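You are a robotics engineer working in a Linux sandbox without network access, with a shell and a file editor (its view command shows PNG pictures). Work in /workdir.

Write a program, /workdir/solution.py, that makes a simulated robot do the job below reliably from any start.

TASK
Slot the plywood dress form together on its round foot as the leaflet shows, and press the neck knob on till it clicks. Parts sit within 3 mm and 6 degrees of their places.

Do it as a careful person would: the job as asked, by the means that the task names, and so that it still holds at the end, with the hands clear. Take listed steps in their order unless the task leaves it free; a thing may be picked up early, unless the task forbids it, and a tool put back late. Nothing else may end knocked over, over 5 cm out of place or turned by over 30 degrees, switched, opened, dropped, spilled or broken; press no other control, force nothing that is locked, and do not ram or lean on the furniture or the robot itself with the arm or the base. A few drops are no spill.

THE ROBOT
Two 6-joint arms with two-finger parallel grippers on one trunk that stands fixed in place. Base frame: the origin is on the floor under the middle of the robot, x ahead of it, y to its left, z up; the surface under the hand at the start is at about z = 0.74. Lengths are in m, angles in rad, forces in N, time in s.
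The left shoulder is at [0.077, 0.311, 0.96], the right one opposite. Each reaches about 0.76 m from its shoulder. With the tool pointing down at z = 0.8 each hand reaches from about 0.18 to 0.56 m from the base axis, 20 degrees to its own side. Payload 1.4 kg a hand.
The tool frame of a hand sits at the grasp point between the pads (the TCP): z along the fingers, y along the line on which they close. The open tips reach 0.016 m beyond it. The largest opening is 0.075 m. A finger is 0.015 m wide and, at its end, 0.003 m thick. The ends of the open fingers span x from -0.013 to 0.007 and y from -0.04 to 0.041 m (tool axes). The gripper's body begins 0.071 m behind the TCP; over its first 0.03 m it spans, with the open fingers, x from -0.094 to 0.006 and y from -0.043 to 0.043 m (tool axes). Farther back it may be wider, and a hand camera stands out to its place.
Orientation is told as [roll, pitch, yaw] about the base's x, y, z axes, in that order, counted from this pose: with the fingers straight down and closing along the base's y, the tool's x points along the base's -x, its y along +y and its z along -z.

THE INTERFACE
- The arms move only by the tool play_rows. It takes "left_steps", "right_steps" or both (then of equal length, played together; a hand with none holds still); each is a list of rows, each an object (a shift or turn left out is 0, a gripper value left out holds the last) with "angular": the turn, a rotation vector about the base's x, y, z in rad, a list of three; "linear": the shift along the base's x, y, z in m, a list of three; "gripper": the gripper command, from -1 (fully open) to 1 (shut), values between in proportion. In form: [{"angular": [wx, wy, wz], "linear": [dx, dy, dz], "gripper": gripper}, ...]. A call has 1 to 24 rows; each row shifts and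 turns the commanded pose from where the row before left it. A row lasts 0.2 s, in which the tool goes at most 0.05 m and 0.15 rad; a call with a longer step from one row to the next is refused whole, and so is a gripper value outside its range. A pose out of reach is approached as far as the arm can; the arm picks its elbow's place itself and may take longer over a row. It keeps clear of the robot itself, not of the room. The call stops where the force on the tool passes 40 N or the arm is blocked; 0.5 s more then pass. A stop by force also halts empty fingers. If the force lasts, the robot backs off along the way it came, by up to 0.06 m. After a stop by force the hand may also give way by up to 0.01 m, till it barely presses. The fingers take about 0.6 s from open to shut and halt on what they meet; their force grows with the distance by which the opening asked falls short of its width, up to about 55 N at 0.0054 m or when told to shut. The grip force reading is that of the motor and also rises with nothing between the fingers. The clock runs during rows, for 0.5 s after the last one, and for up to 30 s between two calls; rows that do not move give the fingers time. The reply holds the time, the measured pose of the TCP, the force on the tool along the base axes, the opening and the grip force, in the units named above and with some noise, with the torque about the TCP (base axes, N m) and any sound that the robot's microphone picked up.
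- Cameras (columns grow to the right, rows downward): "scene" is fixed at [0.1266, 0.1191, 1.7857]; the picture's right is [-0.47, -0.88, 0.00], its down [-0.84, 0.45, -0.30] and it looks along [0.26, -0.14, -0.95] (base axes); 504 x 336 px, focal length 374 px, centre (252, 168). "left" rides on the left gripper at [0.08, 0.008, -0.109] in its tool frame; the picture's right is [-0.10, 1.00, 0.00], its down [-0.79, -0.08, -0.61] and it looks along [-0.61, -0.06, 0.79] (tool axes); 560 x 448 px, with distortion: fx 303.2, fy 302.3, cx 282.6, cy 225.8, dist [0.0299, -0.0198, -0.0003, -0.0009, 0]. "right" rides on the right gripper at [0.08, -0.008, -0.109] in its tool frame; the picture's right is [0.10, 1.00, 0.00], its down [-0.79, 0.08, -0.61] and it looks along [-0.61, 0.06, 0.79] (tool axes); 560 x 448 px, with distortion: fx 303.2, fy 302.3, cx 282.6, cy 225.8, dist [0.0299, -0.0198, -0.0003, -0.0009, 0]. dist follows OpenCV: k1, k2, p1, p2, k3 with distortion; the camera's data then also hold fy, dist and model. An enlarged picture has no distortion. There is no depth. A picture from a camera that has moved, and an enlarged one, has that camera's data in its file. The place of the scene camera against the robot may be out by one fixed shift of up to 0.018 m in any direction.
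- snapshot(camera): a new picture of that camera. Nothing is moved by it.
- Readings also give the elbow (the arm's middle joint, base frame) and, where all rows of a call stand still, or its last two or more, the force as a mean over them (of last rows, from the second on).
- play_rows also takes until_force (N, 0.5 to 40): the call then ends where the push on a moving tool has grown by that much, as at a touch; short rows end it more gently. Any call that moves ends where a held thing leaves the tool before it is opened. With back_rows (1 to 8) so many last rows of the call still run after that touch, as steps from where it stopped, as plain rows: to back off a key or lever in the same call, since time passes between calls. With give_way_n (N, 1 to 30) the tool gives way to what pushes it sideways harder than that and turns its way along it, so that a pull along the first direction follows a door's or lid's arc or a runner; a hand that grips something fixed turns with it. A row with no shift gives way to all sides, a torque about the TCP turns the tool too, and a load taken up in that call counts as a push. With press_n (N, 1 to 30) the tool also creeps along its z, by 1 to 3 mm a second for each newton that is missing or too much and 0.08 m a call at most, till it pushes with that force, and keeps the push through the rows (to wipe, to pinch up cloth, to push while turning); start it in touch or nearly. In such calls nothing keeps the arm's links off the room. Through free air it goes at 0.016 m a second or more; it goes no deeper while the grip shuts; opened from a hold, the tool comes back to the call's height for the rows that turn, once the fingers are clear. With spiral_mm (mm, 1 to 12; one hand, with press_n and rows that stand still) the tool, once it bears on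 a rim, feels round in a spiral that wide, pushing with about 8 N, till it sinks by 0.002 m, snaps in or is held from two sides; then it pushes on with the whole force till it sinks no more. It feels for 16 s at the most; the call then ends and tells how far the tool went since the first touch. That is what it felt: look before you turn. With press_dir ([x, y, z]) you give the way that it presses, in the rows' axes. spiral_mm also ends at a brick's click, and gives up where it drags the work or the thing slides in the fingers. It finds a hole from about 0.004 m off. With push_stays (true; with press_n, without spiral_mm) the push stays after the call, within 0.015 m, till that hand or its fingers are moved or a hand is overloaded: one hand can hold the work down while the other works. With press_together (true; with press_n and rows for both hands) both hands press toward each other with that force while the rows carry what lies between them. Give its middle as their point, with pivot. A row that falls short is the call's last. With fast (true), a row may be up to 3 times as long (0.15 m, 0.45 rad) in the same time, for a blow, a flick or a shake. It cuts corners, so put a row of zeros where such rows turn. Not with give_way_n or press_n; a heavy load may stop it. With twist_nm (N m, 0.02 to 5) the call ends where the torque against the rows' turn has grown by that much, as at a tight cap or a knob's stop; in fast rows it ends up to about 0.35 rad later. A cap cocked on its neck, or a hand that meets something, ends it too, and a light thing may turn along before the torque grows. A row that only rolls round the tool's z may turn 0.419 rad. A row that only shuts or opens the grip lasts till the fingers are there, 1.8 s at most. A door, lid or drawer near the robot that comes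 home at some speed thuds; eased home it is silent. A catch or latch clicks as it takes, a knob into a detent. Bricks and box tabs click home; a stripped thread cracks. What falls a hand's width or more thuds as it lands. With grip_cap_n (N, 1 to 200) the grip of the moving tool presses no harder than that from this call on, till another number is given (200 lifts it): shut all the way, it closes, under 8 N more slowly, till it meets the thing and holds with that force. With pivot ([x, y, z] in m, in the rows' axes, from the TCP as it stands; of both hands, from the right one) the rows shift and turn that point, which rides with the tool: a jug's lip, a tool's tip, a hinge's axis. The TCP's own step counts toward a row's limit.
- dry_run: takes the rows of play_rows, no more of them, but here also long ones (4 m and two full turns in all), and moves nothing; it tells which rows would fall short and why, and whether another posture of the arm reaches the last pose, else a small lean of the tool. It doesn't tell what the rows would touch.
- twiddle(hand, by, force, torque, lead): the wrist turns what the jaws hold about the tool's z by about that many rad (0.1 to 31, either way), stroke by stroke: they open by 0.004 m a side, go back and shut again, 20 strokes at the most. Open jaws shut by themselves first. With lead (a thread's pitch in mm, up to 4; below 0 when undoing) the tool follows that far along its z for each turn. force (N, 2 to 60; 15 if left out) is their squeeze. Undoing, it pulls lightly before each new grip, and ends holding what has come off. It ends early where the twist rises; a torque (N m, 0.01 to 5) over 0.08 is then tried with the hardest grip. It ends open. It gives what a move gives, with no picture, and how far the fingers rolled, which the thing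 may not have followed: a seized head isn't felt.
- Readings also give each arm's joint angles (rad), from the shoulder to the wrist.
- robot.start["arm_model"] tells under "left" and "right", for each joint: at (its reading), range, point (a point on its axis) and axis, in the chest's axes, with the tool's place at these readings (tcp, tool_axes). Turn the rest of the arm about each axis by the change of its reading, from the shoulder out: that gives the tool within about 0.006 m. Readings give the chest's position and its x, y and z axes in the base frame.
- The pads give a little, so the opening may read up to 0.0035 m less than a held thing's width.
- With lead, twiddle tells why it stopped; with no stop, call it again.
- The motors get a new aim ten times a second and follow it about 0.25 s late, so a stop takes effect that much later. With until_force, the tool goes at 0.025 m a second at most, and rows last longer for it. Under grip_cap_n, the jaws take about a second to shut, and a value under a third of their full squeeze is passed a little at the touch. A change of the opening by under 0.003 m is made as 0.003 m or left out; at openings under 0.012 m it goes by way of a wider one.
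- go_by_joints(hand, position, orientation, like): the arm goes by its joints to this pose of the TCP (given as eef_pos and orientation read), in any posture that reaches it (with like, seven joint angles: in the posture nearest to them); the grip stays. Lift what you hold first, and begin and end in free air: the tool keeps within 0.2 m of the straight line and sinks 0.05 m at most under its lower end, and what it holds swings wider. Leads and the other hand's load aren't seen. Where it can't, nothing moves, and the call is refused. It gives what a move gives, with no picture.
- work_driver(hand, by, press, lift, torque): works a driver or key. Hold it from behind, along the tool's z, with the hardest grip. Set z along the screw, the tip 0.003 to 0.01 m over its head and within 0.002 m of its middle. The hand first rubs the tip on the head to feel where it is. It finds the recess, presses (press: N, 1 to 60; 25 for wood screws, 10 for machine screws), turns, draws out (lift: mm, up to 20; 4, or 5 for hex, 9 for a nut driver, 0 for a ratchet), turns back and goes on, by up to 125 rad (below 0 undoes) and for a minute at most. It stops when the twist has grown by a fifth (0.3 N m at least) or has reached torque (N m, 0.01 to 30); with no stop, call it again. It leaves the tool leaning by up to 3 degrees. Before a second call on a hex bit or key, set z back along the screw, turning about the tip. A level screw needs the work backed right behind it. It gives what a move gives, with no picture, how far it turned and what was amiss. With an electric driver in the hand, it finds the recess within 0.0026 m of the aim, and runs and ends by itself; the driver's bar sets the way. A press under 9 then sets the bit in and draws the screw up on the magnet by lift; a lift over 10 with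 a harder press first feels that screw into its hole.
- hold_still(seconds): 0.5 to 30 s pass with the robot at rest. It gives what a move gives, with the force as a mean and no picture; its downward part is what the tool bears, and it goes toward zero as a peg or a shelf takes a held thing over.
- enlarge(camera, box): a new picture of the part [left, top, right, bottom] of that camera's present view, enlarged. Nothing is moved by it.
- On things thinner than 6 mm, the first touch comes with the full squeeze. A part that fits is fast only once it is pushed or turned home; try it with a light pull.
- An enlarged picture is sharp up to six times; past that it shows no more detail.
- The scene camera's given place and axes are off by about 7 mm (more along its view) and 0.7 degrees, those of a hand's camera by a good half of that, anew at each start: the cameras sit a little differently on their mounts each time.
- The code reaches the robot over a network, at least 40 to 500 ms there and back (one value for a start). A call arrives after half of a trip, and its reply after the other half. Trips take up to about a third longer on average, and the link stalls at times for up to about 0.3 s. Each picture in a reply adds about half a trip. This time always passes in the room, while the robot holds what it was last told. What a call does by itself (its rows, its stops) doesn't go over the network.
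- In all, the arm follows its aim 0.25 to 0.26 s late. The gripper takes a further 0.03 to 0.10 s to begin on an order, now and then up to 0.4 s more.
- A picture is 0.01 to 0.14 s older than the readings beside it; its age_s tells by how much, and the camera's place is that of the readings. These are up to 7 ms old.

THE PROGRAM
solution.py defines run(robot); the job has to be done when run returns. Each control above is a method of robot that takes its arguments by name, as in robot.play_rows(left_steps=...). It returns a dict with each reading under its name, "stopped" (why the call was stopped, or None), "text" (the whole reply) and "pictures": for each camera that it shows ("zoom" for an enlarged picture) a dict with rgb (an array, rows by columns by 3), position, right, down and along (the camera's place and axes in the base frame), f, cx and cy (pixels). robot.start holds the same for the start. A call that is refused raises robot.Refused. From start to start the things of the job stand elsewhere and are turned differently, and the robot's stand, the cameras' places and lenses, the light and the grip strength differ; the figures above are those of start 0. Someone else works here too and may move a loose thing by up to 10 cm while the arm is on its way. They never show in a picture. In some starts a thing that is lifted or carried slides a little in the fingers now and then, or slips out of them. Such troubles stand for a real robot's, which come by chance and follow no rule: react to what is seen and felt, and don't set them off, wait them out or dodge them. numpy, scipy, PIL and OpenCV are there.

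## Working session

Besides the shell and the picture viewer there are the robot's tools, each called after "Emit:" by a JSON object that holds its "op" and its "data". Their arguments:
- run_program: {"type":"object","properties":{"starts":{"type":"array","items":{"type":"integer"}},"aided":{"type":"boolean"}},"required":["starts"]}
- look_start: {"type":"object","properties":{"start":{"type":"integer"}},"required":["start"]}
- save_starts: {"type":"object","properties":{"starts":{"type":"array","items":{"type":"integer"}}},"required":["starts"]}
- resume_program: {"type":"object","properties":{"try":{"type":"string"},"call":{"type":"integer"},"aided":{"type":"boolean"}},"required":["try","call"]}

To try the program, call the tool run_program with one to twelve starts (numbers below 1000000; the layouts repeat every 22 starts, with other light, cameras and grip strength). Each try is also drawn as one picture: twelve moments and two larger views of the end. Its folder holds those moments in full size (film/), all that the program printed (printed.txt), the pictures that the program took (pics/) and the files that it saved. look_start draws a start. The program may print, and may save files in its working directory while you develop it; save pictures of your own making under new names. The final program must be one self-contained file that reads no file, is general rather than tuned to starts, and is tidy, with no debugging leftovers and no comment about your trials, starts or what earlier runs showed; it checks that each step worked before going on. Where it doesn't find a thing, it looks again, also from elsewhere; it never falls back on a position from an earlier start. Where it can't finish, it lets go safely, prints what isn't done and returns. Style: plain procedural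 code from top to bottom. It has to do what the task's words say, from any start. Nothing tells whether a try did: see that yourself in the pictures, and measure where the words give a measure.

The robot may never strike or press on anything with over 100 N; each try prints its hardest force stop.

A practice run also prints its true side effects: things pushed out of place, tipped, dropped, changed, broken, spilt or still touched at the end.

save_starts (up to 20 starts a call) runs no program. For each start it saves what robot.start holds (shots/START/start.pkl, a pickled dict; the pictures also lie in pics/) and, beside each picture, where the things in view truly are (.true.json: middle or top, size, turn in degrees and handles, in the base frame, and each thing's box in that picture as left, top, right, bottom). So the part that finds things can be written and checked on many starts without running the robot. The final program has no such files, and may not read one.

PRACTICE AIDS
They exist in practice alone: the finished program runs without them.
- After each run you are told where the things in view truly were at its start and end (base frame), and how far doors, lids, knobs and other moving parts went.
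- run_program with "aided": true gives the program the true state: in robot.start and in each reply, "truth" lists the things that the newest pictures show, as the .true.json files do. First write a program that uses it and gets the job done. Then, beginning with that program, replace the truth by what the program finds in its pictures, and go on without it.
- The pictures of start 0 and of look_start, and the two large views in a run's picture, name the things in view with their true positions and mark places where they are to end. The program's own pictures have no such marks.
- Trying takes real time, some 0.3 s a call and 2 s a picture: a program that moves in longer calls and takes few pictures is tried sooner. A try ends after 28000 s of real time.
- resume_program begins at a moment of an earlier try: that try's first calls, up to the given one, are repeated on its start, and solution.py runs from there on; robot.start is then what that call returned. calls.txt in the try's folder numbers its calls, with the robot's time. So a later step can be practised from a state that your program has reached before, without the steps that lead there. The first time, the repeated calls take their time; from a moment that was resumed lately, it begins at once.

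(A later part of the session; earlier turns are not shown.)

```bash
cd /workdir/dev; cat src/c_*.py src/d_*.py src/e_*.py
```

```text
# ---------------------------------------------------------------- arms and grippers

HANDS = {'left': 1, 'right': -1}
DOWN = np.diag([-1.0, 1, -1])
FLANGE = np.array([[0, 0, 1.0], [0, 1, 0], [-1, 0, 0]])
LOWEST = np.array([-2.583, -1.536, 0.035, -1.536, 0.035, -2.059])
HIGHEST = np.array([3.019, 2.059, 3.054, 1.536, 3.107, 2.059])
STRAIGHT = np.array([0, 0, np.pi / 2, 0, np.pi / 2, 0])
MASSES = np.array([0, 0, 1.15, 0.75, 0.6, 0, 0.75])
YIELD = np.array([0, 0.0006, 0.0008, 0.006, 0.01, 0])
WIDEST = 0.075
PAD = np.array([1.5, 0, 6.5]) * MM
# Cross-sections of a finger in the tool's frame: z, far x, near x, inner and outer y from the pad.
FINGER = np.array([(12.5, -4.8, 7.1, 0, 2.6), (-13.8, -28, 7.1, 1, 7.2), (-56, -66, 7.5, 3, 24), (-70, -78, 7.5, 4, 24)])
PALM = np.array([(x, y, z) for x in (-94, 7) for y in (-45, 45) for z in (-70, -105)]) * MM
# The camera, its stalk and the housing as balls: x, y, z, radius.
BALLS = np.array([(88, 0, -120, 30), (40, 0, -135, 22), (-44, 0, -115, 42), (-44, 0, -166, 42)]) * MM


def shoulder(hand):
    return np.array([0.06, 0.3 * HANDS[hand], 0.96])


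def tool_axes(heading, pitch):
    """Fingers that lean forward from straight down by the pitch and close across the heading."""
    return turn(Z, heading) @ turn(Y, -pitch) @ DOWN


def arm_chain(hand, joints):
    """A point and the axis of each joint, and the tool's pose."""
    side = HANDS[hand]
    links = ((shoulder(hand), -side * Z), ((0.02, 0, 0), Y), ((0, 0, 0.264), Y), ((0.245, 0, 0.06), Y),
             ((0.074, 0, 0), side * Z), ((0, 0, 0), -side * X))
    R, point, points, axes = np.eye(3), np.zeros(3), [], []
    for (offset, axis), angle in zip(links, joints - STRAIGHT):
        point = point + R @ offset
        points.append(point)
        axes.append(R @ axis)
        R = R @ spin(axis * angle)
    return np.array(points), np.array(axes), pose(R @ FLANGE, point + R @ [0.1663, 0, -0.044])


def arm_joints(hand, T):
    """The joint angles for a tool pose, and how far it lies inside the arm's reach."""
    side = HANDS[hand]
    wrist = apply(T, [-0.044, 0, -0.1663]) - shoulder(hand)
    swing = np.arctan2(wrist[1], wrist[0])
    R = spin(-swing * Z) @ T[:3, :3] @ FLANGE.T
    pitch, yaw = np.arctan2(-R[2, 0], R[0, 0]), np.arcsin(np.clip(R[1, 0], -1, 1))
    rest = (spin(pitch * Y) @ spin(yaw * Z)).T @ R
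    out, up = np.hypot(*wrist[:2]) - 0.02 - 0.074 * np.cos(pitch), wrist[2] + 0.074 * np.sin(pitch)
    upper, fore = 0.264, np.hypot(0.245, 0.06)
    bend = np.arccos(np.clip((out ** 2 + up ** 2 - upper ** 2 - fore ** 2) / (2 * upper * fore), -1, 1))
    lift = np.arctan2(out, up) - np.arctan2(fore * np.sin(bend), upper + fore * np.cos(bend))
    elbow = bend + np.arctan2(0.06, 0.245)
    joints = STRAIGHT + [-side * swing, lift, elbow - np.pi / 2, pitch - lift - elbow + np.pi / 2, side * yaw,
                         -side * np.arctan2(rest[2, 1], rest[1, 1])]
    return joints, upper + fore - np.hypot(out, up)


def gravity_torques(hand, joints):
    points, axes, T = arm_chain(hand, joints)
    arms = np.r_[points, [apply(T, [-0.03, 0, -0.1])]] - points[:, None]
    torques = arms[..., 0] * axes[:, None, 1] - arms[..., 1] * axes[:, None, 0]
    return 9.81 * np.triu(torques * MASSES, 1).sum(1)


def finger_corners(sections, side, opening):
    return np.array([(x, side * (y + opening / 2 / MM), z) for z, far, near, inner, outer in sections
                     for x in (far, near) for y in (inner, outer)]) * MM


def finger_edges(opening):
    """Samples of the edges that outline the fingers in the hand's own camera."""
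    lines = (((7.1, 0.3, 12.5), (7.1, 2.5, 12.5), 3), ((7.1, 2.5, 12.5), (7, 7.2, -13.8), 16),
             ((7, 7.2, -13.8), (7.5, 24.2, -55.7), 24), ((-4.8, -0.6, 11.7), (-50.8, 2.2, -39.2), 24))
    rows = []
    for side in (1, -1):
        for a, b, count in lines:
            a, b = ((np.array(end) * MM + Y * opening / 2) * [1, side, 1] for end in (a, b))
            rows += [np.r_[a + (b - a) * t, unit(b - a)] for t in np.linspace(0, 1, count + 4)[2:-2]]
    return np.array(rows)


def gripper_hulls(opening):
    corners = [finger_corners(part, side, opening) for side in (1, -1) for part in (FINGER[:2], FINGER[1:])]
    return [ConvexHull(points).equations for points in corners + [PALM]]


def gripper_balls(opening):
    """Balls that cover the hand: x, y, z, radius."""
    sections = np.array([np.interp(np.arange(-12.5, 70, 3.3), -FINGER[:, 0], column) for column in FINGER.T]).T
    fingers = np.concatenate([np.linspace(far, near, min(int((near - far)[0, 0] / 0.0035) + 2, 9)).reshape(-1, 3)
                              for side in (1, -1) for far, near in finger_corners(sections, side, opening).reshape(-1, 2, 2, 3)])
    palm = [(x, y, -78, 8) for x in np.linspace(-86, -1, 9) for y in np.linspace(-37, 37, 8)]
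    return np.r_[np.c_[fingers, np.zeros(len(fingers))], np.array(palm) * MM, BALLS]


# ---------------------------------------------------------------- the filter

ARM_SPREADS = {'base': (0.5, 0.8, 0.5, 6, 6, 6), 'camera': (0.4, 0.4, 0.4, 5, 5, 5)}
JOINT_SPREAD = np.radians([0.9, 0.6, 0.6, 2.2, 2.2, 2.2])
WOBBLE = (0.2, 0.2, 0.2, 0.8, 0.8, 0.8)
NAMES = ['scene', *SHAPES, *HANDS] + [f'{hand} {part}' for hand in HANDS for part in ('base', 'joints', 'sag', 'camera')]
SLOTS = {name: slice(6 * k, 6 * k + 6) for k, name in enumerate(NAMES)}
SIZE = 6 * len(NAMES)


def picture_pose(picture):
    axes = np.array([picture[key] for key in ('right', 'down', 'along')]).T
    return pose(Rotation.from_matrix(axes).as_matrix(), picture['position'])


def read_pose(reply, hand):
    return pose(Rotation.from_euler('xyz', reply[hand + '_orientation']).as_matrix() @ DOWN, reply[hand + '_eef_pos'])


def new_world(robot):
    """All that is known: the filter's state and covariance, and what each thing rests on or in."""
    world = dict(robot=robot, x=np.zeros(SIZE), P=np.zeros((SIZE, SIZE)), local={}, parent={}, reply=robot.start,
                 told={}, mount={}, white={}, racked=set(), last_seen={}, seated=[])
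    put(world, 'scene', picture_pose(robot.start['pictures']['scene']), None, variances((0.7, 0.7, 0.7, 12, 12, 12)))
    for hand in HANDS:
        world['told'][hand] = read_pose(robot.start, hand)
        world['mount'][hand] = inverse(world['told'][hand]) @ picture_pose(robot.start['pictures'][hand])
        put(world, hand + ' base', pose(place=shoulder(hand)), None, variances(ARM_SPREADS['base']))
        put(world, hand + ' joints', None, None, np.diag(JOINT_SPREAD ** 2))
        put(world, hand + ' sag', None, None, np.diag((0.8 * YIELD) ** 2))
        put(world, hand, np.eye(4), None, variances(WOBBLE))
        put(world, hand + ' camera', world['mount'][hand], hand, variances(ARM_SPREADS['camera']))
    return world


def put(world, name, local, parent, covariance):
    slot = SLOTS[name]
    world['local'][name], world['parent'][name] = local, parent
    world['x'][slot] = world['P'][slot] = world['P'][:, slot] = 0
    world['P'][slot, slot] = covariance


def things(world):
    return [name for name in SHAPES if name in world['local']]


def held_by(world, hand):
    return next((name for name in things(world) if world['parent'][name] == hand), None)


def joint_errors(world, hand, torques):
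    return world['x'][SLOTS[hand + ' joints']] + (YIELD + world['x'][SLOTS[hand + ' sag']]) * torques


def base_error(world, hand):
    return where(world, hand + ' base') @ pose(place=-shoulder(hand))


def true_tool(world, hand, joints):
    """Where the tool truly is at these joint readings."""
    bent = joints + joint_errors(world, hand, gravity_torques(hand, joints))
    return base_error(world, hand) @ arm_chain(hand, bent)[2] @ from_twist(world['x'][SLOTS[hand]])


def frame(world, name):
    """The pose of a body in the base frame, and how its twist there depends on the state."""
    T, J = np.eye(4), np.zeros((6, SIZE))
    if name in HANDS:
        joints = arm_joints(name, world['told'][name])[0]
        torques = gravity_torques(name, joints)
        points, axes, T = arm_chain(name, joints + joint_errors(world, name, torques))
        T, J = base_error(world, name) @ T, frame(world, name + ' base')[1]
        screws = adjoint(base_error(world, name)) @ np.c_[axes, np.cross(points, axes)].T
        J[:, SLOTS[name + ' joints']], J[:, SLOTS[name + ' sag']] = screws, screws * torques
    elif world['parent'][name]:
        T, J = frame(world, world['parent'][name])
    T = T @ world['local'][name] @ from_twist(world['x'][SLOTS[name]])
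    J[:, SLOTS[name]] += adjoint(T)
    return T, J


def where(world, name):
    return frame(world, name)[0]


def middle(world, name):
    return apply(where(world, name), middle_of(name))


def relative(world, base, name):
    """The pose of a body seen from another, and how its own twist depends on the state."""
    (A, Ja), (B, Jb) = frame(world, base), frame(world, name)
    return inverse(A) @ B, adjoint(inverse(B)) @ (Jb - Ja)


def attach(world, name, parent):
    """From now on the thing moves with this parent, or with nothing."""
    T, J = frame(world, name)
    T, D = relative(world, parent, name) if parent else (T, adjoint(inverse(T)) @ J)
    F = np.eye(SIZE)
    F[SLOTS[name]] = D
    world['local'][name], world['parent'][name], world['P'] = T, parent, F @ world['P'] @ F.T
    world['x'][SLOTS[name]] = 0


def about(T, centre, spread):
    """The covariance of a body's own twist when it stirs about a point, in the base frame's axes."""
    A = adjoint(inverse(T) @ pose(place=centre))
    return A @ variances(spread) @ A.T


def loosen(world, name, spread):
    T = where(world, name)
    world['P'][SLOTS[name], SLOTS[name]] += about(T, T[:3, 3], spread)


def unrest(world, name):
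    """How a thing may have stirred unseen, for one unit of doubt."""
    Q, parent, T = np.zeros((SIZE, SIZE)), world['parent'][name], where(world, name)
    if parent in HANDS:
        own = about(T, where(world, parent)[:3, 3], (1, 1, 1, 0.7, 0.7, 0.7))
    elif parent:
        Q, own = unrest(world, parent), about(T, T[:3, 3], (0.5, 0.5, 0.5, 0.3, 0.3, 0.8))
    else:
        lean = 0.05 if name == 'foot' else 0.7
        own = about(T, T[:3, 3], (lean, lean, 1.2, 1, 1, lean / 2))
    Q[SLOTS[name], SLOTS[name]] += own + variances((0, 0, 2.5 * (name in HOOPS), 0, 0, 0))
    return Q


def absorb(world, camera, name, seen, noise):
    """Take in a measured pose of a body in a camera's frame."""
    start, P = world['x'], world['P']
    for _ in range(3):
        T, D = relative(world, camera, name)
        S = D @ P @ D.T + noise
        gain = np.linalg.solve(S, D @ P).T
        world['x'] = start + gain @ (to_twist(inverse(T) @ seen) + D @ (world['x'] - start))
    P = P - gain @ S @ gain.T
    world['P'] = (P + P.T) / 2
    for thing in things(world):
        world['local'][thing] = world['local'][thing] @ from_twist(world['x'][SLOTS[thing]])
        world['x'][SLOTS[thing]] = 0


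def note_tool(world, hand, told):
    """Take in a new reading of a tool; what its model does not explain fades as it travels."""
    distance, angle = apart(world['told'][hand], told)
    keep, slot = np.exp(-(distance + 3 * angle + 5 * (distance > 0.3)) / 150), SLOTS[hand]
    world['told'][hand] = told
    world['x'][slot] *= keep
    world['P'][slot] *= keep
    world['P'][:, slot] *= keep
    world['P'][slot, slot] += (1 - keep ** 2) * variances(WOBBLE)
    slot = SLOTS[hand + ' joints']
    world['P'][slot, slot] += (1 - keep ** 2) * np.diag((0.015 * JOINT_SPREAD) ** 2)


def joints_for(world, hand, T):
    """The joint readings at which the tool truly has this pose, and the margin left to the arm's limits."""
    T = inverse(base_error(world, hand)) @ T @ inverse(from_twist(world['x'][SLOTS[hand]]))
    joints, slack = arm_joints(hand, T)
    joints = joints - joint_errors(world, hand, gravity_torques(hand, joints))
    return joints, min(slack, 0.1 * np.minimum(joints - LOWEST, HIGHEST - joints).min())


# ---------------------------------------------------------------- vision

RAIL = 0.013
TONES = np.array([(1 / 3, 1.5, 0), (1 / 3, -1.5, 1.2), (1 / 3, 0, -1.2)], np.float32)


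def sample(image, pixels):
    pixels = pixels.astype(np.float32)
    return cv2.remap(image, pixels[..., 0], pixels[..., 1], cv2.INTER_LINEAR)


def white_of(picture):
    """The hue that white has in a camera, from the brightest unclipped pixels of a wide picture."""
    rgb = picture['rgb'].reshape(-1, 3)
    levels = np.log(rgb[rgb.max(1) < 252] + 4.0)
    hues = -np.diff(levels[levels.sum(1) > np.percentile(levels.sum(1), 88)], axis=1)
    return np.clip(np.median(hues, axis=0), (-0.08, 0), (0.1, 0.17))


def make_view(picture, camera, white):
    """A picture without distortion, with its hues, its gradients and the distances from its edges."""
    rgb, f = picture['rgb'], picture['f']
    if 'dist' in picture:
        lens = np.array([[f, 0, picture['cx']], [0, picture['fy'], picture['cy']], [0, 0, 1]])
        maps = cv2.initUndistortRectifyMap(lens, picture['dist'], None, lens * [1, f / lens[1, 1], 1],
                                           rgb.shape[1::-1], cv2.CV_32F)
        rgb = cv2.remap(rgb, *maps, cv2.INTER_CUBIC, borderMode=cv2.BORDER_REPLICATE)
    levels = np.log(cv2.GaussianBlur(rgb.astype(np.float32), (0, 0), 1.2) + 4)
    hues = -np.diff(levels, axis=2) - white * np.clip((255 - rgb.max(2, keepdims=True)) / 10, 0, 1)
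    smooth = cv2.GaussianBlur(rgb.astype(np.float32), (0, 0), 0.9)
    brightest = cv2.GaussianBlur(cv2.dilate(smooth, np.ones((9, 9))), (0, 0), 2) + 15
    gx, gy = (cv2.Sobel(smooth, cv2.CV_32F, *order, scale=1 / 7) / brightest @ TONES for order in ((1, 0), (0, 1)))
    xx, xy, yy = (gx * gx).sum(2), (gx * gy).sum(2), (gy * gy).sum(2)
    angle, strength = 0.5 * np.arctan2(2 * xy, xx - yy), np.sqrt(xx + yy)
    grid, across = np.dstack(np.indices(angle.shape)[::-1]), np.dstack([np.cos(angle), np.sin(angle)])
    ridge = (strength > 0.02) & (strength >= sample(strength, grid + across)) & (strength > sample(strength, grid - across))
    lines = [ridge & (np.abs(wrapped(np.degrees(angle) - 15 * k, 180)) < 17) for k in range(12)]
    distances = [cv2.distanceTransform((~line).astype(np.uint8), cv2.DIST_L2, 3) for line in lines]
    return dict(camera=camera, rgb=rgb, f=f, centre=np.array([picture['cx'], picture['cy']]) - 0.5, gx=gx, gy=gy,
                size=np.array(rgb.shape[1::-1]), hues=hues, light=levels.mean(2), distances=np.minimum(distances, 99))


def likeness(view, colour):
    """For each pixel, from 0 to 1, how well it has that colour."""
    if colour not in view:
        off = (((view['hues'] - HUES[colour][:2]) / HUES[colour][2:]) ** 2).sum(2)
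        darkest = np.percentile(view['light'], 95) - 0.9 if colour == 'white' else 3.0
        view[colour] = (np.clip(4 * (view['light'] - darkest), 0, 1) / (1 + off ** 3)).astype(np.float32)
    return view[colour]


def project(view, points):
    return points[..., :2] / np.maximum(points[..., 2:], 0.01) * view['f'] + view['centre']


def in_picture(view, points, border=4):
    pixels = project(view, points)
    return (points[..., 2] > 0.03) & (pixels > border).all(-1) & (pixels < view['size'] - 1 - border).all(-1)


def look_up(image, pixels, *layer):
    pixels = np.round(pixels).astype(int)
    return image[(*layer, np.clip(pixels[..., 1], 0, image.shape[-2] - 1), np.clip(pixels[..., 0], 0, image.shape[-1] - 1))]


def edge_normals(T, edges, shifts=0):
    """The unit normals of edge samples in the picture, and the nearest of the twelve directions."""
    points, tangents = apply(T, edges[:, :3]) + shifts, edges[:, 3:6] @ T[:3, :3].T
    along = tangents[:, :2] * points[..., 2:] - points[..., :2] * tangents[:, 2:]
    normals = unit(along[..., ::-1] * [-1, 1])
    return normals, np.round(heading_of(normals.T).T / 15).astype(int) % 12


def nearness(view, points, directions, blur):
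    """For rows of edge points, from 0 to 1, how near they lie to edges of the picture that run their way."""
    near = 1 / (1 + (look_up(view['distances'], project(view, points), directions) / blur) ** 2)
    return np.where(in_picture(view, points, 0), near, 0.15).mean(-1)


def behind_slab(solid, points, eye, margin):
    points = points @ solid['axes']
    rays = eye @ solid['axes'] - points + 1e-9
    a, b = (solid['low'] - margin - points) / rays, (solid['high'] + margin - points) / rays
    enter, leave = np.maximum(np.minimum(a, b).max(1), 0), np.minimum(np.maximum(a, b).min(1), 1)
    hidden = enter < leave
    t = enter[hidden, None] + (leave - enter)[hidden, None] * np.linspace(0, 1, 14)
    passed = points[hidden, None] + t[..., None] * rays[hidden, None]
    hidden[hidden] = (outline_distance(solid, passed) < margin - 0.2 * MM).any(1)
    return hidden


def behind_hull(planes, points, eye, margin):
    slopes = (eye - points) @ planes[:, :3].T + 1e-9
    t = (margin - points @ planes[:, :3].T - planes[:, 3]) / slopes
    return np.where(slopes < 0, t, 0).max(1) < np.where(slopes > 0, t, 1).min(1)


def screens(world, camera, name):
    """All that may hide a thing from a camera: a test, its shape, and the camera's pose in its frame."""
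    eye = where(world, camera)
    found = [(behind_slab, solid, inverse(where(world, other)) @ eye) for other in things(world)
             if other != name and other not in BOARDS for solid in SHAPES[other]['solids']]
    return found + [(behind_hull, hull, inverse(where(world, hand)) @ eye) for hand in HANDS
                    for hull in gripper_hulls(world['reply'][hand + '_opening'])]


def facing(name, T, racked):
    """The edge and skin samples of a thing that look toward the camera."""
    edges, skin, eye = SHAPES[name]['edges'], SHAPES[name]['skin'], inverse(T)[:3, 3]
    rays = unit(eye - edges[:, :3])
    one, other = (rays * edges[:, 6:9]).sum(1) > 0, (rays * edges[:, 9:12]).sum(1) > 0
    edges = edges[((one != other) | one & (edges[:, 12] > 0)) & (np.abs((rays * edges[:, 3:6]).sum(1)) < 0.97)]
    skin = skin[(unit(eye - skin[:, :3]) * skin[:, 3:]).sum(1) > 0.25]
    lowest = RAIL if racked else -1
    return edges[edges[:, 2] > lowest], skin[skin[:, 2] > lowest]


def visible(view, name, T, racked, others):
    """The edge and skin samples that a view shows of a thing at this pose, and their share of the edges."""
    edges, skin = facing(name, T, racked)
    points = np.r_[edges[:, :3] + 0.4 * MM * (edges[:, 6:9] + edges[:, 9:12]), skin[:, :3] + 0.4 * MM * skin[:, 3:]]
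    shown = np.ones(len(points), bool)
    for solid in SHAPES[name]['solids']:
        shown &= ~behind_slab(solid, points, inverse(T)[:3, 3], 0)
    whole = shown[:len(edges)].sum()
    points = apply(T, points)
    shown &= in_picture(view, points)
    for test, shape, eye in others:
        shown[shown] = ~test(shape, apply(eye, points[shown]), eye[:3, 3], 0.7 * MM)
    return edges[shown[:len(edges)]], skin[shown[len(edges):]], shown[:len(edges)].sum() / max(whole, 1)


def thinned(rows, count):
    return rows[np.linspace(0, len(rows) - 1, min(len(rows), count)).astype(int)]


def best_twist(view, edges, T, covariance):
    """Draw poses from the covariance and breed the one whose edges lie best on those of the picture."""
    edges = thinned(edges, 150)
    directions, root = edge_normals(T, edges)[1], np.linalg.cholesky(covariance + 1e-12 * np.eye(6))

    def placed(draws):
        twists = draws @ root.T
        axes = T[:3, :3] @ Rotation.from_rotvec(twists[:, :3]).as_matrix()
        return (edges[:, :3] @ axes.transpose(0, 2, 1) + apply(T, twists[:, 3:])[:, None]).astype(np.float32)

    def scores(draws, blur):
        return nearness(view, placed(draws), directions, blur) - 0.004 * (draws ** 2).sum(1)

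    motion = 20 * (project(view, placed(0.05 * np.eye(6))) - project(view, placed(np.zeros((1, 6))))).reshape(6, -1)
    power, modes = np.linalg.eigh(motion @ motion.T / len(edges))
    pixels = np.sqrt(np.maximum(power, 1e-9))
    blur = max(1.5, pixels.max() / 7)
    draws = RANDOM.normal(size=(2000, 6)) @ (modes * np.minimum(1.2, pixels / blur / 2)).T
    draws[0] = 0
    draws = draws[np.r_[0, np.argsort(-scores(draws, blur))[:19]]]
    while True:
        for _ in range(2):
            steps = RANDOM.normal(size=(len(draws), 30, 6)) @ (modes * np.minimum(0.5, 0.5 * blur / pixels)).T
            steps[:, 0] = 0
            brood = draws[:, None] + steps
            marks = scores(brood.reshape(-1, 6), blur).reshape(len(draws), -1)
            draws, marks = brood[np.arange(len(draws)), marks.argmax(1)], marks.max(1)
        if blur <= 1.5:
            return root @ draws[marks.argmax()]
        draws, blur = draws[np.argsort(-marks)[:max(6, len(draws) * 2 // 3)]], max(1.5, 0.6 * blur)


def edge_offsets(view, pixels, normals, blur):
    """How far along its normal the picture's edge lies from each sample, and how sure that is."""
    steps = np.arange(-int(2.5 * blur) - 2, int(2.5 * blur) + 3)
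    places = pixels[:, None] + normals[:, None] * steps[:, None]
    gx, gy = sample(view['gx'], places), sample(view['gy'], places)
    nx, ny = normals[:, 0, None, None], normals[:, 1, None, None]
    across, along = np.linalg.norm(gx * nx + gy * ny, axis=2), np.linalg.norm(gy * nx - gx * ny, axis=2)
    before, peak, after = across[:, :-2], across[:, 1:-1], across[:, 2:]
    clean = np.maximum(peak - 1.5 * along[:, 1:-1] - 0.006, 0) * (peak > before) * (peak >= after)
    offsets = steps[1:-1] + np.clip(0.5 * (before - after) / np.minimum(before - 2 * peak + after, -1e-9), -1, 1)
    weights = clean / (clean + 0.025) * np.exp(-0.5 * (offsets / blur) ** 2)
    total = weights.sum(1)
    return (weights * offsets).sum(1) / (total + 1e-9), total / (total + 0.15)


def fit_edges(view, edges, T, twist, covariance):
    """Settle the edges on the picture's: the pose, its covariance and the share of edges borne out."""
    prior = np.linalg.inv(covariance + 1e-12 * np.eye(6))
    finest = max(0.8, 0.22 * MM * view['f'] / apply(T, edges[:, :3].mean(0))[2])
    for blur in finest * np.array([2.5, 2, 1.5, 1.2, 1, 1, 1]):
        seen = T @ from_twist(twist)
        points, normals = apply(seen, edges[:, :3]), edge_normals(seen, edges)[0]
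        slopes = np.c_[normals, -(normals * points[:, :2]).sum(1) / points[:, 2]] * view['f'] / points[:, 2:]
        slopes = slopes @ seen[:3, :3]
        H = np.c_[np.cross(edges[:, :3], slopes), slopes]
        offsets, sure = edge_offsets(view, project(view, points), normals, blur)
        weighed = H.T * sure / (1.5 * finest) ** 2
        twist = twist + np.linalg.solve(weighed @ H + prior, weighed @ offsets - prior @ twist)
    centre = edges[:, :3].mean(0)
    depth = np.r_[0, 0, 0, inverse(seen)[:3, 3] - centre] * 0.2 * MM / np.linalg.norm(edges[:, :3].std(0))
    noise = np.linalg.inv(weighed @ H + prior / 25) + np.outer(depth, depth) + about(np.eye(4), centre, (0.2, 0.2, 0.2, 0.1, 0.1, 0.1))
    return T @ from_twist(twist), noise, np.mean(sure > 0.5)


def measure(view, name, T, covariance, racked, others):
    """Match a thing in a view near this pose: how much of it shows, and how well its edges and colour are borne out."""
    edges = visible(view, name, T, racked, others)[0]
    if len(edges) < 25:
        return dict(support=0, colour=0, share=0)
    twist = best_twist(view, edges, T, covariance)
    edges, skin, share = visible(view, name, T @ from_twist(twist), racked, others)
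    if len(edges) < 25:
        return dict(support=0, colour=0, share=0)
    seen, noise, support = fit_edges(view, edges, T, twist, covariance)
    hues = look_up(likeness(view, SHAPES[name]['colour']), project(view, apply(seen, skin[:, :3])))
    colour = (hues.sum() + 3) / (len(hues) + 3)
    noise = noise + variances((0.4, 0.4, 0.3, 1.5, 1.5, 1.5)) * (name in BOARDS)
    return dict(pose=seen, noise=noise, share=share, skin=len(skin), colour=colour, support=support / (0.87 if name in HOOPS else 1))


def observe(world, view, name, doubt=3):
    """Measure a known thing in a view and take it in; true if it was seen."""
    camera, Q = view['camera'], unrest(world, name)
    T, D = relative(world, camera, name)
    match = measure(view, name, T, D @ (world['P'] + doubt ** 2 * Q) @ D.T, name in world['racked'],
                    screens(world, camera, name))
    if match['support'] < 0.62 or match['colour'] < 0.2 or match['share'] < 0.2:
        return False
    surprise = to_twist(inverse(T) @ match['pose'])
    for stir in (0.05, 0.3, 1, 3, 10)[:5 if match['share'] > 0.4 and match['support'] > 0.7 else 2]:
        P = world['P'] + stir ** 2 * Q
        if surprise @ np.linalg.solve(D @ P @ D.T + match['noise'], surprise) < 20:
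            world['P'] = P
            absorb(world, camera, name, match['pose'], match['noise'])
            return True
    return False


def calibrate_camera(world, hand, picture):
    """Find where the camera sits on its hand from the outline of the open fingers."""
    view, edges = make_view(picture, hand + ' camera', 0), finger_edges(WIDEST)
    T, D = relative(world, view['camera'], hand)
    covariance = D @ world['P'] @ D.T
    seen, noise, support = fit_edges(view, edges, T, best_twist(view, edges, T, 2 * covariance), covariance)
    if support > 0.6:
        absorb(world, view['camera'], hand, seen, noise)
    return support > 0.6


def take_view(world, source, points):
    """A picture from the scene camera or a hand's, enlarged so that these points fill it."""
    lens, camera = world['robot'].start['pictures'][source], source + ' camera' * (source in HANDS)
    size = np.array(lens['rgb'].shape[1::-1])
    wide = dict(f=lens['f'], centre=np.array([lens['cx'], lens['cy']]))
    pixels = np.clip(project(wide, apply(inverse(where(world, camera)), points)), 0, size)
    span = size * np.clip((np.ptp(pixels, axis=0) / size).max(), 1 / 4.5, 1)
    corner = np.clip((pixels.min(0) + pixels.max(0) - span) / 2, 0, size - span)
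    if span[0] > 0.9 * size[0]:
        picture = world['robot'].snapshot(camera=source)['pictures'][source]
    else:
        picture = world['robot'].enlarge(camera=source, box=[*corner.tolist(), *(corner + span).tolist()])['pictures']['zoom']
    return make_view(picture, camera, world['white'].get(source, 0))


def look(world, hand, names, also=(), above=0, doubt=3):
    """Take one picture of what these things show above a height; true if all of them were seen in it."""
    points = np.concatenate([apply(where(world, name), thinned(SHAPES[name]['edges'], 40)[:, :3]) for name in names])
    points[:, 2] = np.maximum(points[:, 2], above)
    D = relative(world, hand + ' camera', names[0])[1]
    border = 0.003 * doubt + 2.5 * np.sqrt(np.trace((D @ world['P'] @ D.T)[3:, 3:]) / 3)
    view = take_view(world, hand, np.concatenate([points + border * axis for axis in (X, Y, Z, -X, -Y, -Z)]))
    seen = [observe(world, view, name, doubt) or observe(world, view, name, 3 * doubt) for name in names]
    for name in also:
        if name in things(world) and name not in names:
            observe(world, view, name)
    return all(seen)
```

```bash
cd /workdir/dev; cat src/f_*.py src/g_*.py
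```

```text
# ---------------------------------------------------------------- motion

def play(world, hand, rows, **options):
    """Run rows in calls of an allowed length; returns the last reply."""
    for k in range(0, len(rows), 24):
        reply = world['robot'].play_rows(**{hand + '_steps': rows[k:k + 24]}, **options)
        world['reply'] = {**world['reply'], **reply}
        for each in HANDS:
            note_tool(world, each, read_pose(world['reply'], each))
        if reply['stopped']:
            break
    return reply


def rows_between(A, B, step):
    shift, rotation = B[:3, 3] - A[:3, 3], Rotation.from_matrix(B[:3, :3] @ A[:3, :3].T).as_rotvec()
    count = int(max(np.linalg.norm(shift) / step, np.linalg.norm(rotation) / min(4 * step, 0.14))) + 1
    return [{'linear': (shift / count).tolist(), 'angular': (rotation / count).tolist()}] * count


def set_fingers(world, hand, opening):
    """Ask for an opening and return the one reached."""
    order = float(np.clip(1 - 2 * opening / WIDEST, -1, 1))
    return play(world, hand, [{'gripper': order}])[hand + '_opening']


def check_load(world, hand):
    name = held_by(world, hand)
    if name and world['reply'][hand + '_opening'] < 0.003:
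        forget(world, name)
        raise Setback(f'the {name} slipped out of the fingers')


def aim_for(world, hand, T):
    """The reading at which the tool truly has this pose."""
    return arm_chain(hand, joints_for(world, hand, T)[0])[2]


def nudge(world, hand, T, step=0.01, **options):
    """Move the tool straight to a true pose; returns the rows played."""
    rows = rows_between(world['told'][hand], aim_for(world, hand, T), step)
    play(world, hand, rows, **options)
    check_load(world, hand)
    return rows


def settle(world, hand, T, tolerance, point=np.zeros(3)):
    """Bring a point of the tool within so many mm of where this pose has it, always from above.

    Friction holds each joint short of its aim, but by the same amount after every descent.
    """
    for gain in (1, 1, 0.8, 0.8, 0.6, 0.6):
        told, aim = world['told'][hand], aim_for(world, hand, T)
        error = (apply(aim, point) - apply(told, point)) * [1, 1, 0.3] / MM
        if np.linalg.norm(error) < tolerance and apart(told, aim)[1] < 0.2 + tolerance:
            break
        aim = told @ from_twist(gain * to_twist(inverse(told) @ aim))
        over = shifted(aim, Z * 0.01)
        play(world, hand, rows_between(told, over, 0.008) + rows_between(over, aim, 0.003))
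        check_load(world, hand)


def other_hand(hand):
    return next(each for each in HANDS if each != hand)


def surroundings(world, hand, ignore=(), sweep=0):
    """What a hand has to keep clear of: the solids of the things, and as balls the other arm, which may sink by the sweep."""
    other = other_hand(hand)
    solids = [(inverse(where(world, name)), solid, middle(world, name), radius_of(name)) for name in things(world)
              if name not in ignore and world['parent'][name] != hand for solid in SHAPES[name]['solids']]
    joints = arm_chain(other, arm_joints(other, world['told'][other])[0])[0]
    arm = np.c_[np.r_[np.linspace(joints[2], joints[3], 6), joints[4:5]], np.full(7, 0.045)]
    balls = gripper_balls(world['reply'][other + '_opening'])
    balls = np.r_[thinned(balls, 50), BALLS]
    balls = np.r_[arm, np.c_[apply(where(world, other), balls[:, :3]), balls[:, 3] + 0.015]]
    return solids, np.concatenate([balls - [0, 0, depth, 0] for depth in np.arange(0, sweep + 0.02, 0.03)])


def clearance(around, balls, T):
    """How far balls that ride with the tool at this pose stay from the table and all around."""
    solids, other_arm = around
    points, radii = apply(T, balls[:, :3]), balls[:, 3]
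    gap = (points[:, 2] - radii).min() - TABLE
    for into, solid, centre, radius in solids:
        near = np.linalg.norm(points - centre, axis=1) - radii - radius < gap
        if near.any():
            gap = min(gap, (solid_distance(solid, apply(into, points[near])) - radii[near]).min())
    few = np.r_[0:len(points):17, np.nonzero(radii > 0.02)[0]]
    between = np.linalg.norm(points[few, None] - other_arm[:, :3], axis=2) - radii[few, None] - other_arm[:, 3]
    return min(gap, between.min())


def hand_balls(world, hand):
    """The hand as it is now, with what it holds."""
    balls, name = gripper_balls(world['reply'][hand + '_opening']), held_by(world, hand)
    if not name:
        return balls
    load = apply(relative(world, hand, name)[0], thinned(SHAPES[name]['edges'], 200)[:, :3])
    return np.r_[balls, np.c_[load, np.zeros(len(load))]]


def home(hand):
    return pose(tool_axes(0, 20), (0.29, 0.42 * HANDS[hand], 0.99))


def route(world, hand, stops):
    """Joint readings along the way through these poses, or None if one of them is out of reach."""
    corners, path = [joints_for(world, hand, T) for T in stops], []
    if min(margin for _, margin in corners[1:]) < 0.002:
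        return None
    for (a, _), (b, _) in zip(corners, corners[1:]):
        count = int(np.ceil(np.abs((b - a) * [0.55, 0.5, 0.45, 0.3, 0.2, 0.13]).max() / 0.012))
        path += list(np.linspace(a, b, count + 1)[1:])
    return path


def travel(world, hand, goal):
    """Go to a pose over the lowest way that keeps clear of everything."""
    start, around, balls = where(world, hand), surroundings(world, hand), hand_balls(world, hand)
    ends, best = [(T[:3, 3], clearance(around, balls, T)) for T in (start, goal)], (-0.004, None)
    for detour, height in ((d, h) for d in ([], [home(hand)]) for h in (0, 0.85, 0.89, 0.93, 0.97, 1.01, 1.05, 1.09)):
        up, down = (shifted(T, Z * max(0, height - T[2, 3])) for T in (start, goal))
        path = route(world, hand, [start, up, *detour, down, goal])
        if path is None:
            continue
        spare = min([1] + [clearance(around, balls, T) - min([0.025] + [gap - MM + 0.2 * np.linalg.norm(T[:3, 3] - end)
                                                                     for end, gap in ends])
                           for T in (true_tool(world, hand, joints) for joints in path)])
        if spare > best[0] or best[1] is None and spare > -0.02:
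            best = spare, path
        if spare >= 0:
            break
    if best[1] is None:
        raise Setback(f'the {hand} hand has no free way')
    poses = [world['told'][hand]] + [arm_chain(hand, joints)[2] for joints in best[1][::-2][::-1]]
    rows = [row for A, B in zip(poses, poses[1:]) for row in rows_between(A, B, 0.035)]
    stopped = play(world, hand, rows)['stopped'] if rows else None
    check_load(world, hand)
    if stopped:
        raise Setback(f'the {hand} hand was stopped on its way: {stopped}')
    settle(world, hand, goal, 4)


def face_spot(world, hand, spot, distance, elevation, headings, sweep=0):
    """Bring a hand's camera to look at a spot, as nearly from this elevation and one of these headings as it can."""
    around, balls = surroundings(world, hand, sweep=sweep), gripper_balls(WIDEST)
    options = [(min(abs(wrapped(heading - wish)) for wish in headings) / 25 + abs(up - elevation) / 20 + farther / 0.04,
                heading, up, distance + farther)
               for heading in range(-110, 111, 10) for up in range(10, 71, 10) for farther in (0, 0.04, 0.1, 0.18)]
    for _, heading, up, away in sorted(options):
        axes = tool_axes(heading, 67 - up)
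        T = pose(axes, spot - away * turn(Z, heading) @ turn(Y, up) @ X - axes @ world['mount'][hand][:3, 3])
        if joints_for(world, hand, T)[1] > 0.012 and clearance(around, balls, T) > 0.025:
            if world['reply'][hand + '_opening'] < WIDEST - 0.003 and not held_by(world, hand):
                set_fingers(world, hand, WIDEST)
            return travel(world, hand, T)
    raise Setback(f'the {hand} camera cannot be brought to look')


def azimuth(hand, spot):
    return heading_of(spot - shoulder(hand))


# ---------------------------------------------------------------- finding things

# Spots that together show the part of the table within reach.
SPOTS = [np.array([x, y, TABLE + 0.02]) for x in (0.54, 0.38) for y in (0.05, 0.3, -0.2, -0.42)]


def rests(name, tumbled):
    """The ways a thing may lie: its axes, the height of what it lies on, its leeway in degrees and mm, is it racked."""
    yaws = [turn(Z, angle) for angle in range(0, 360, 15)]
    if name == 'foot':
        return [(R, 0, 0.05, 0.3, False) for R in yaws[:6]]
    if name in BOARDS:
        return [(turn(Z, angle), 0, 0.05, 0.3, False) for angle in range(0, 180, 10)]
    if name in HOOPS:
        return [(np.eye(3), 8, 8, 8, False) if tumbled else (np.eye(3), 16, 0.3, 0.5, False)]
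    if name == 'knob':
        tipped = [R @ turn(Y, tilt) for tilt in (90, 138) for R in yaws] + [R @ turn(Y, 22) for R in yaws[::3]]
        return [(R, 4, 8, 5, False) for R in [np.eye(3), turn(Y, 180)] + tipped]
    lopsided = name == 'narrow bodice'
    flat = [(R @ turn(X, tilt), 5, 10, 8, False) for R in yaws for tilt in (90, -90)[:1 + lopsided]]
    return flat if tumbled else [(R, 8, 1, 0.5, True) for R in yaws[:12 + 12 * lopsided]]


def likely_poses(world, view, name, tumbled):
    """For each way of lying, the place in the view where colour and outline fit best; the best ones first."""
    into, colour = inverse(where(world, view['camera'])), likeness(view, SHAPES[name]['colour'])
    step, found = max(0.0025, radius_of(name) / 10), []
    grid = np.mgrid[0.26:0.71:step, -0.6:0.6:step, 0:1].reshape(3, -1).T
    for other in things(world):
        distance = np.linalg.norm((grid - middle(world, other))[:, :2], axis=1)
        if other in BOARDS.get(name, ()):
            grid = grid[distance < 0.13]
        elif other != name and other not in BOARDS:
            grid = grid[distance > 0.4 * radius_of(other)]
    spots = apply(into, grid + Z * (TABLE + 0.014))
    reach = 2 * int(0.5 * radius_of(name) * view['f'] / np.median(np.abs(spots[:, 2]))) + 9
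    grid = grid[in_picture(view, spots, -20) & (look_up(cv2.dilate(colour, np.ones((reach, reach))), project(view, spots)) > 0.6)]
    for rest in rests(name, tumbled) if len(grid) else ():
        axes, floor, _, _, racked = rest
        height = TABLE + floor * MM - (SHAPES[name]['edges'][:, :3] @ axes[2]).min()
        centre = grid.mean(0)
        T = pose(axes, centre - axes @ middle_of(name) * [1, 1, 0] + Z * height)
        edges, skin = facing(name, into @ T, racked)
        if len(skin) < 5:
            continue
        shifts = ((grid - centre) @ into[:3, :3].T)[:, None].astype(np.float32)
        hues = look_up(colour, project(view, apply(into @ T, thinned(skin, 13)[:, :3]).astype(np.float32) + shifts)).mean(1)
        keep, edges = np.nonzero(hues > 0.4)[0], thinned(edges, 70)
        if len(keep):
            blur = max(1.5, 0.7 * step * view['f'] / (into @ T)[2, 3])
            marks = np.minimum(hues[keep], 0.8) * nearness(view, apply(into @ T, edges[:, :3]) + shifts[keep],
                                                           edge_normals(into @ T, edges, shifts[keep])[1], blur)
            found.append((marks.max(), shifted(T, grid[keep[marks.argmax()]] - centre), rest))
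    return [entry[1:] for entry in sorted(found, key=lambda entry: -entry[0]) if entry[0] > 0.3]


def find_in(world, view, name, tumbled):
    """Search a whole view for a thing and take it in; true if it was there."""
    camera, matches = view['camera'], []
    into, others = inverse(where(world, camera)), screens(world, camera, name)
    for T, (_, _, lean, rise, racked) in likely_poses(world, view, name, tumbled)[:8 if name == 'knob' else 3]:
        centre, play = apply(T, middle_of(name)), 1.5 + radius_of(name) / 12 / MM
        match = measure(view, name, into @ T, about(T, centre, (lean + 2.5, lean + 2.5, 8, play, play, rise + 4)),
                        racked, others)
        mark = match['support'] * min(1, match['colour'] / 0.7)
        if mark > 0.7 and match['share'] > (0.5 if name in BOARDS else 0.65) and match['skin'] > 10:
            matches.append((mark, match, T, about(T, centre, (lean, lean, 30, 50, 50, rise)), racked))
    if not matches:
        return False
    _, match, T, covariance, racked = max(matches, key=lambda entry: entry[0])
    put(world, name, T, None, covariance)
    absorb(world, camera, name, match['pose'], match['noise'])
    (world['racked'].add if racked else world['racked'].discard)(name)
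    return True


def forget(world, name):
    world['last_seen'][name] = middle(world, name)
    del world['local'][name]


def view_spot(world, source, spot, radius):
    """A view of the table round a spot, from above."""
    if source in HANDS:
        face_spot(world, source, spot, 0.18 + radius, 50, [azimuth(source, spot) / 2])
    view = take_view(world, source, spot + np.r_[np.c_[circle(radius, 12), np.zeros(12)], [(X + Z) * radius * 0.65]])
    for name in things(world):
        observe(world, view, name, 1)
    return view


def survey(world):
    """Look over the table with both hands' cameras until every thing is found."""
    order = ('foot', 'tall skirt', 'short skirt', 'wide bodice', 'narrow bodice', *HOOPS, *BOARDS, 'knob')
    for spot in SPOTS:
        missing = [name for name in order if name not in things(world)]
        if set(missing) <= set(BOARDS):
            break
        view = view_spot(world, 'left' if spot[1] > 0 else 'right', spot, 0.18)
        for name in missing:
            if name not in BOARDS or len(set(BOARDS[name]) & set(things(world))) > 1:
                find_in(world, view, name, False)


def wake_up(world):
    """Calibrate the hands' cameras and move the hands out of the way."""
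    for hand in HANDS:
        picture = world['robot'].start['pictures'][hand]
        if not calibrate_camera(world, hand, picture):
            print(f'the {hand} camera could not be calibrated')
        world['white'][hand] = white_of(picture)
    world['white']['scene'] = white_of(world['robot'].start['pictures']['scene'])
    for hand in HANDS:
        travel(world, hand, home(hand))
```

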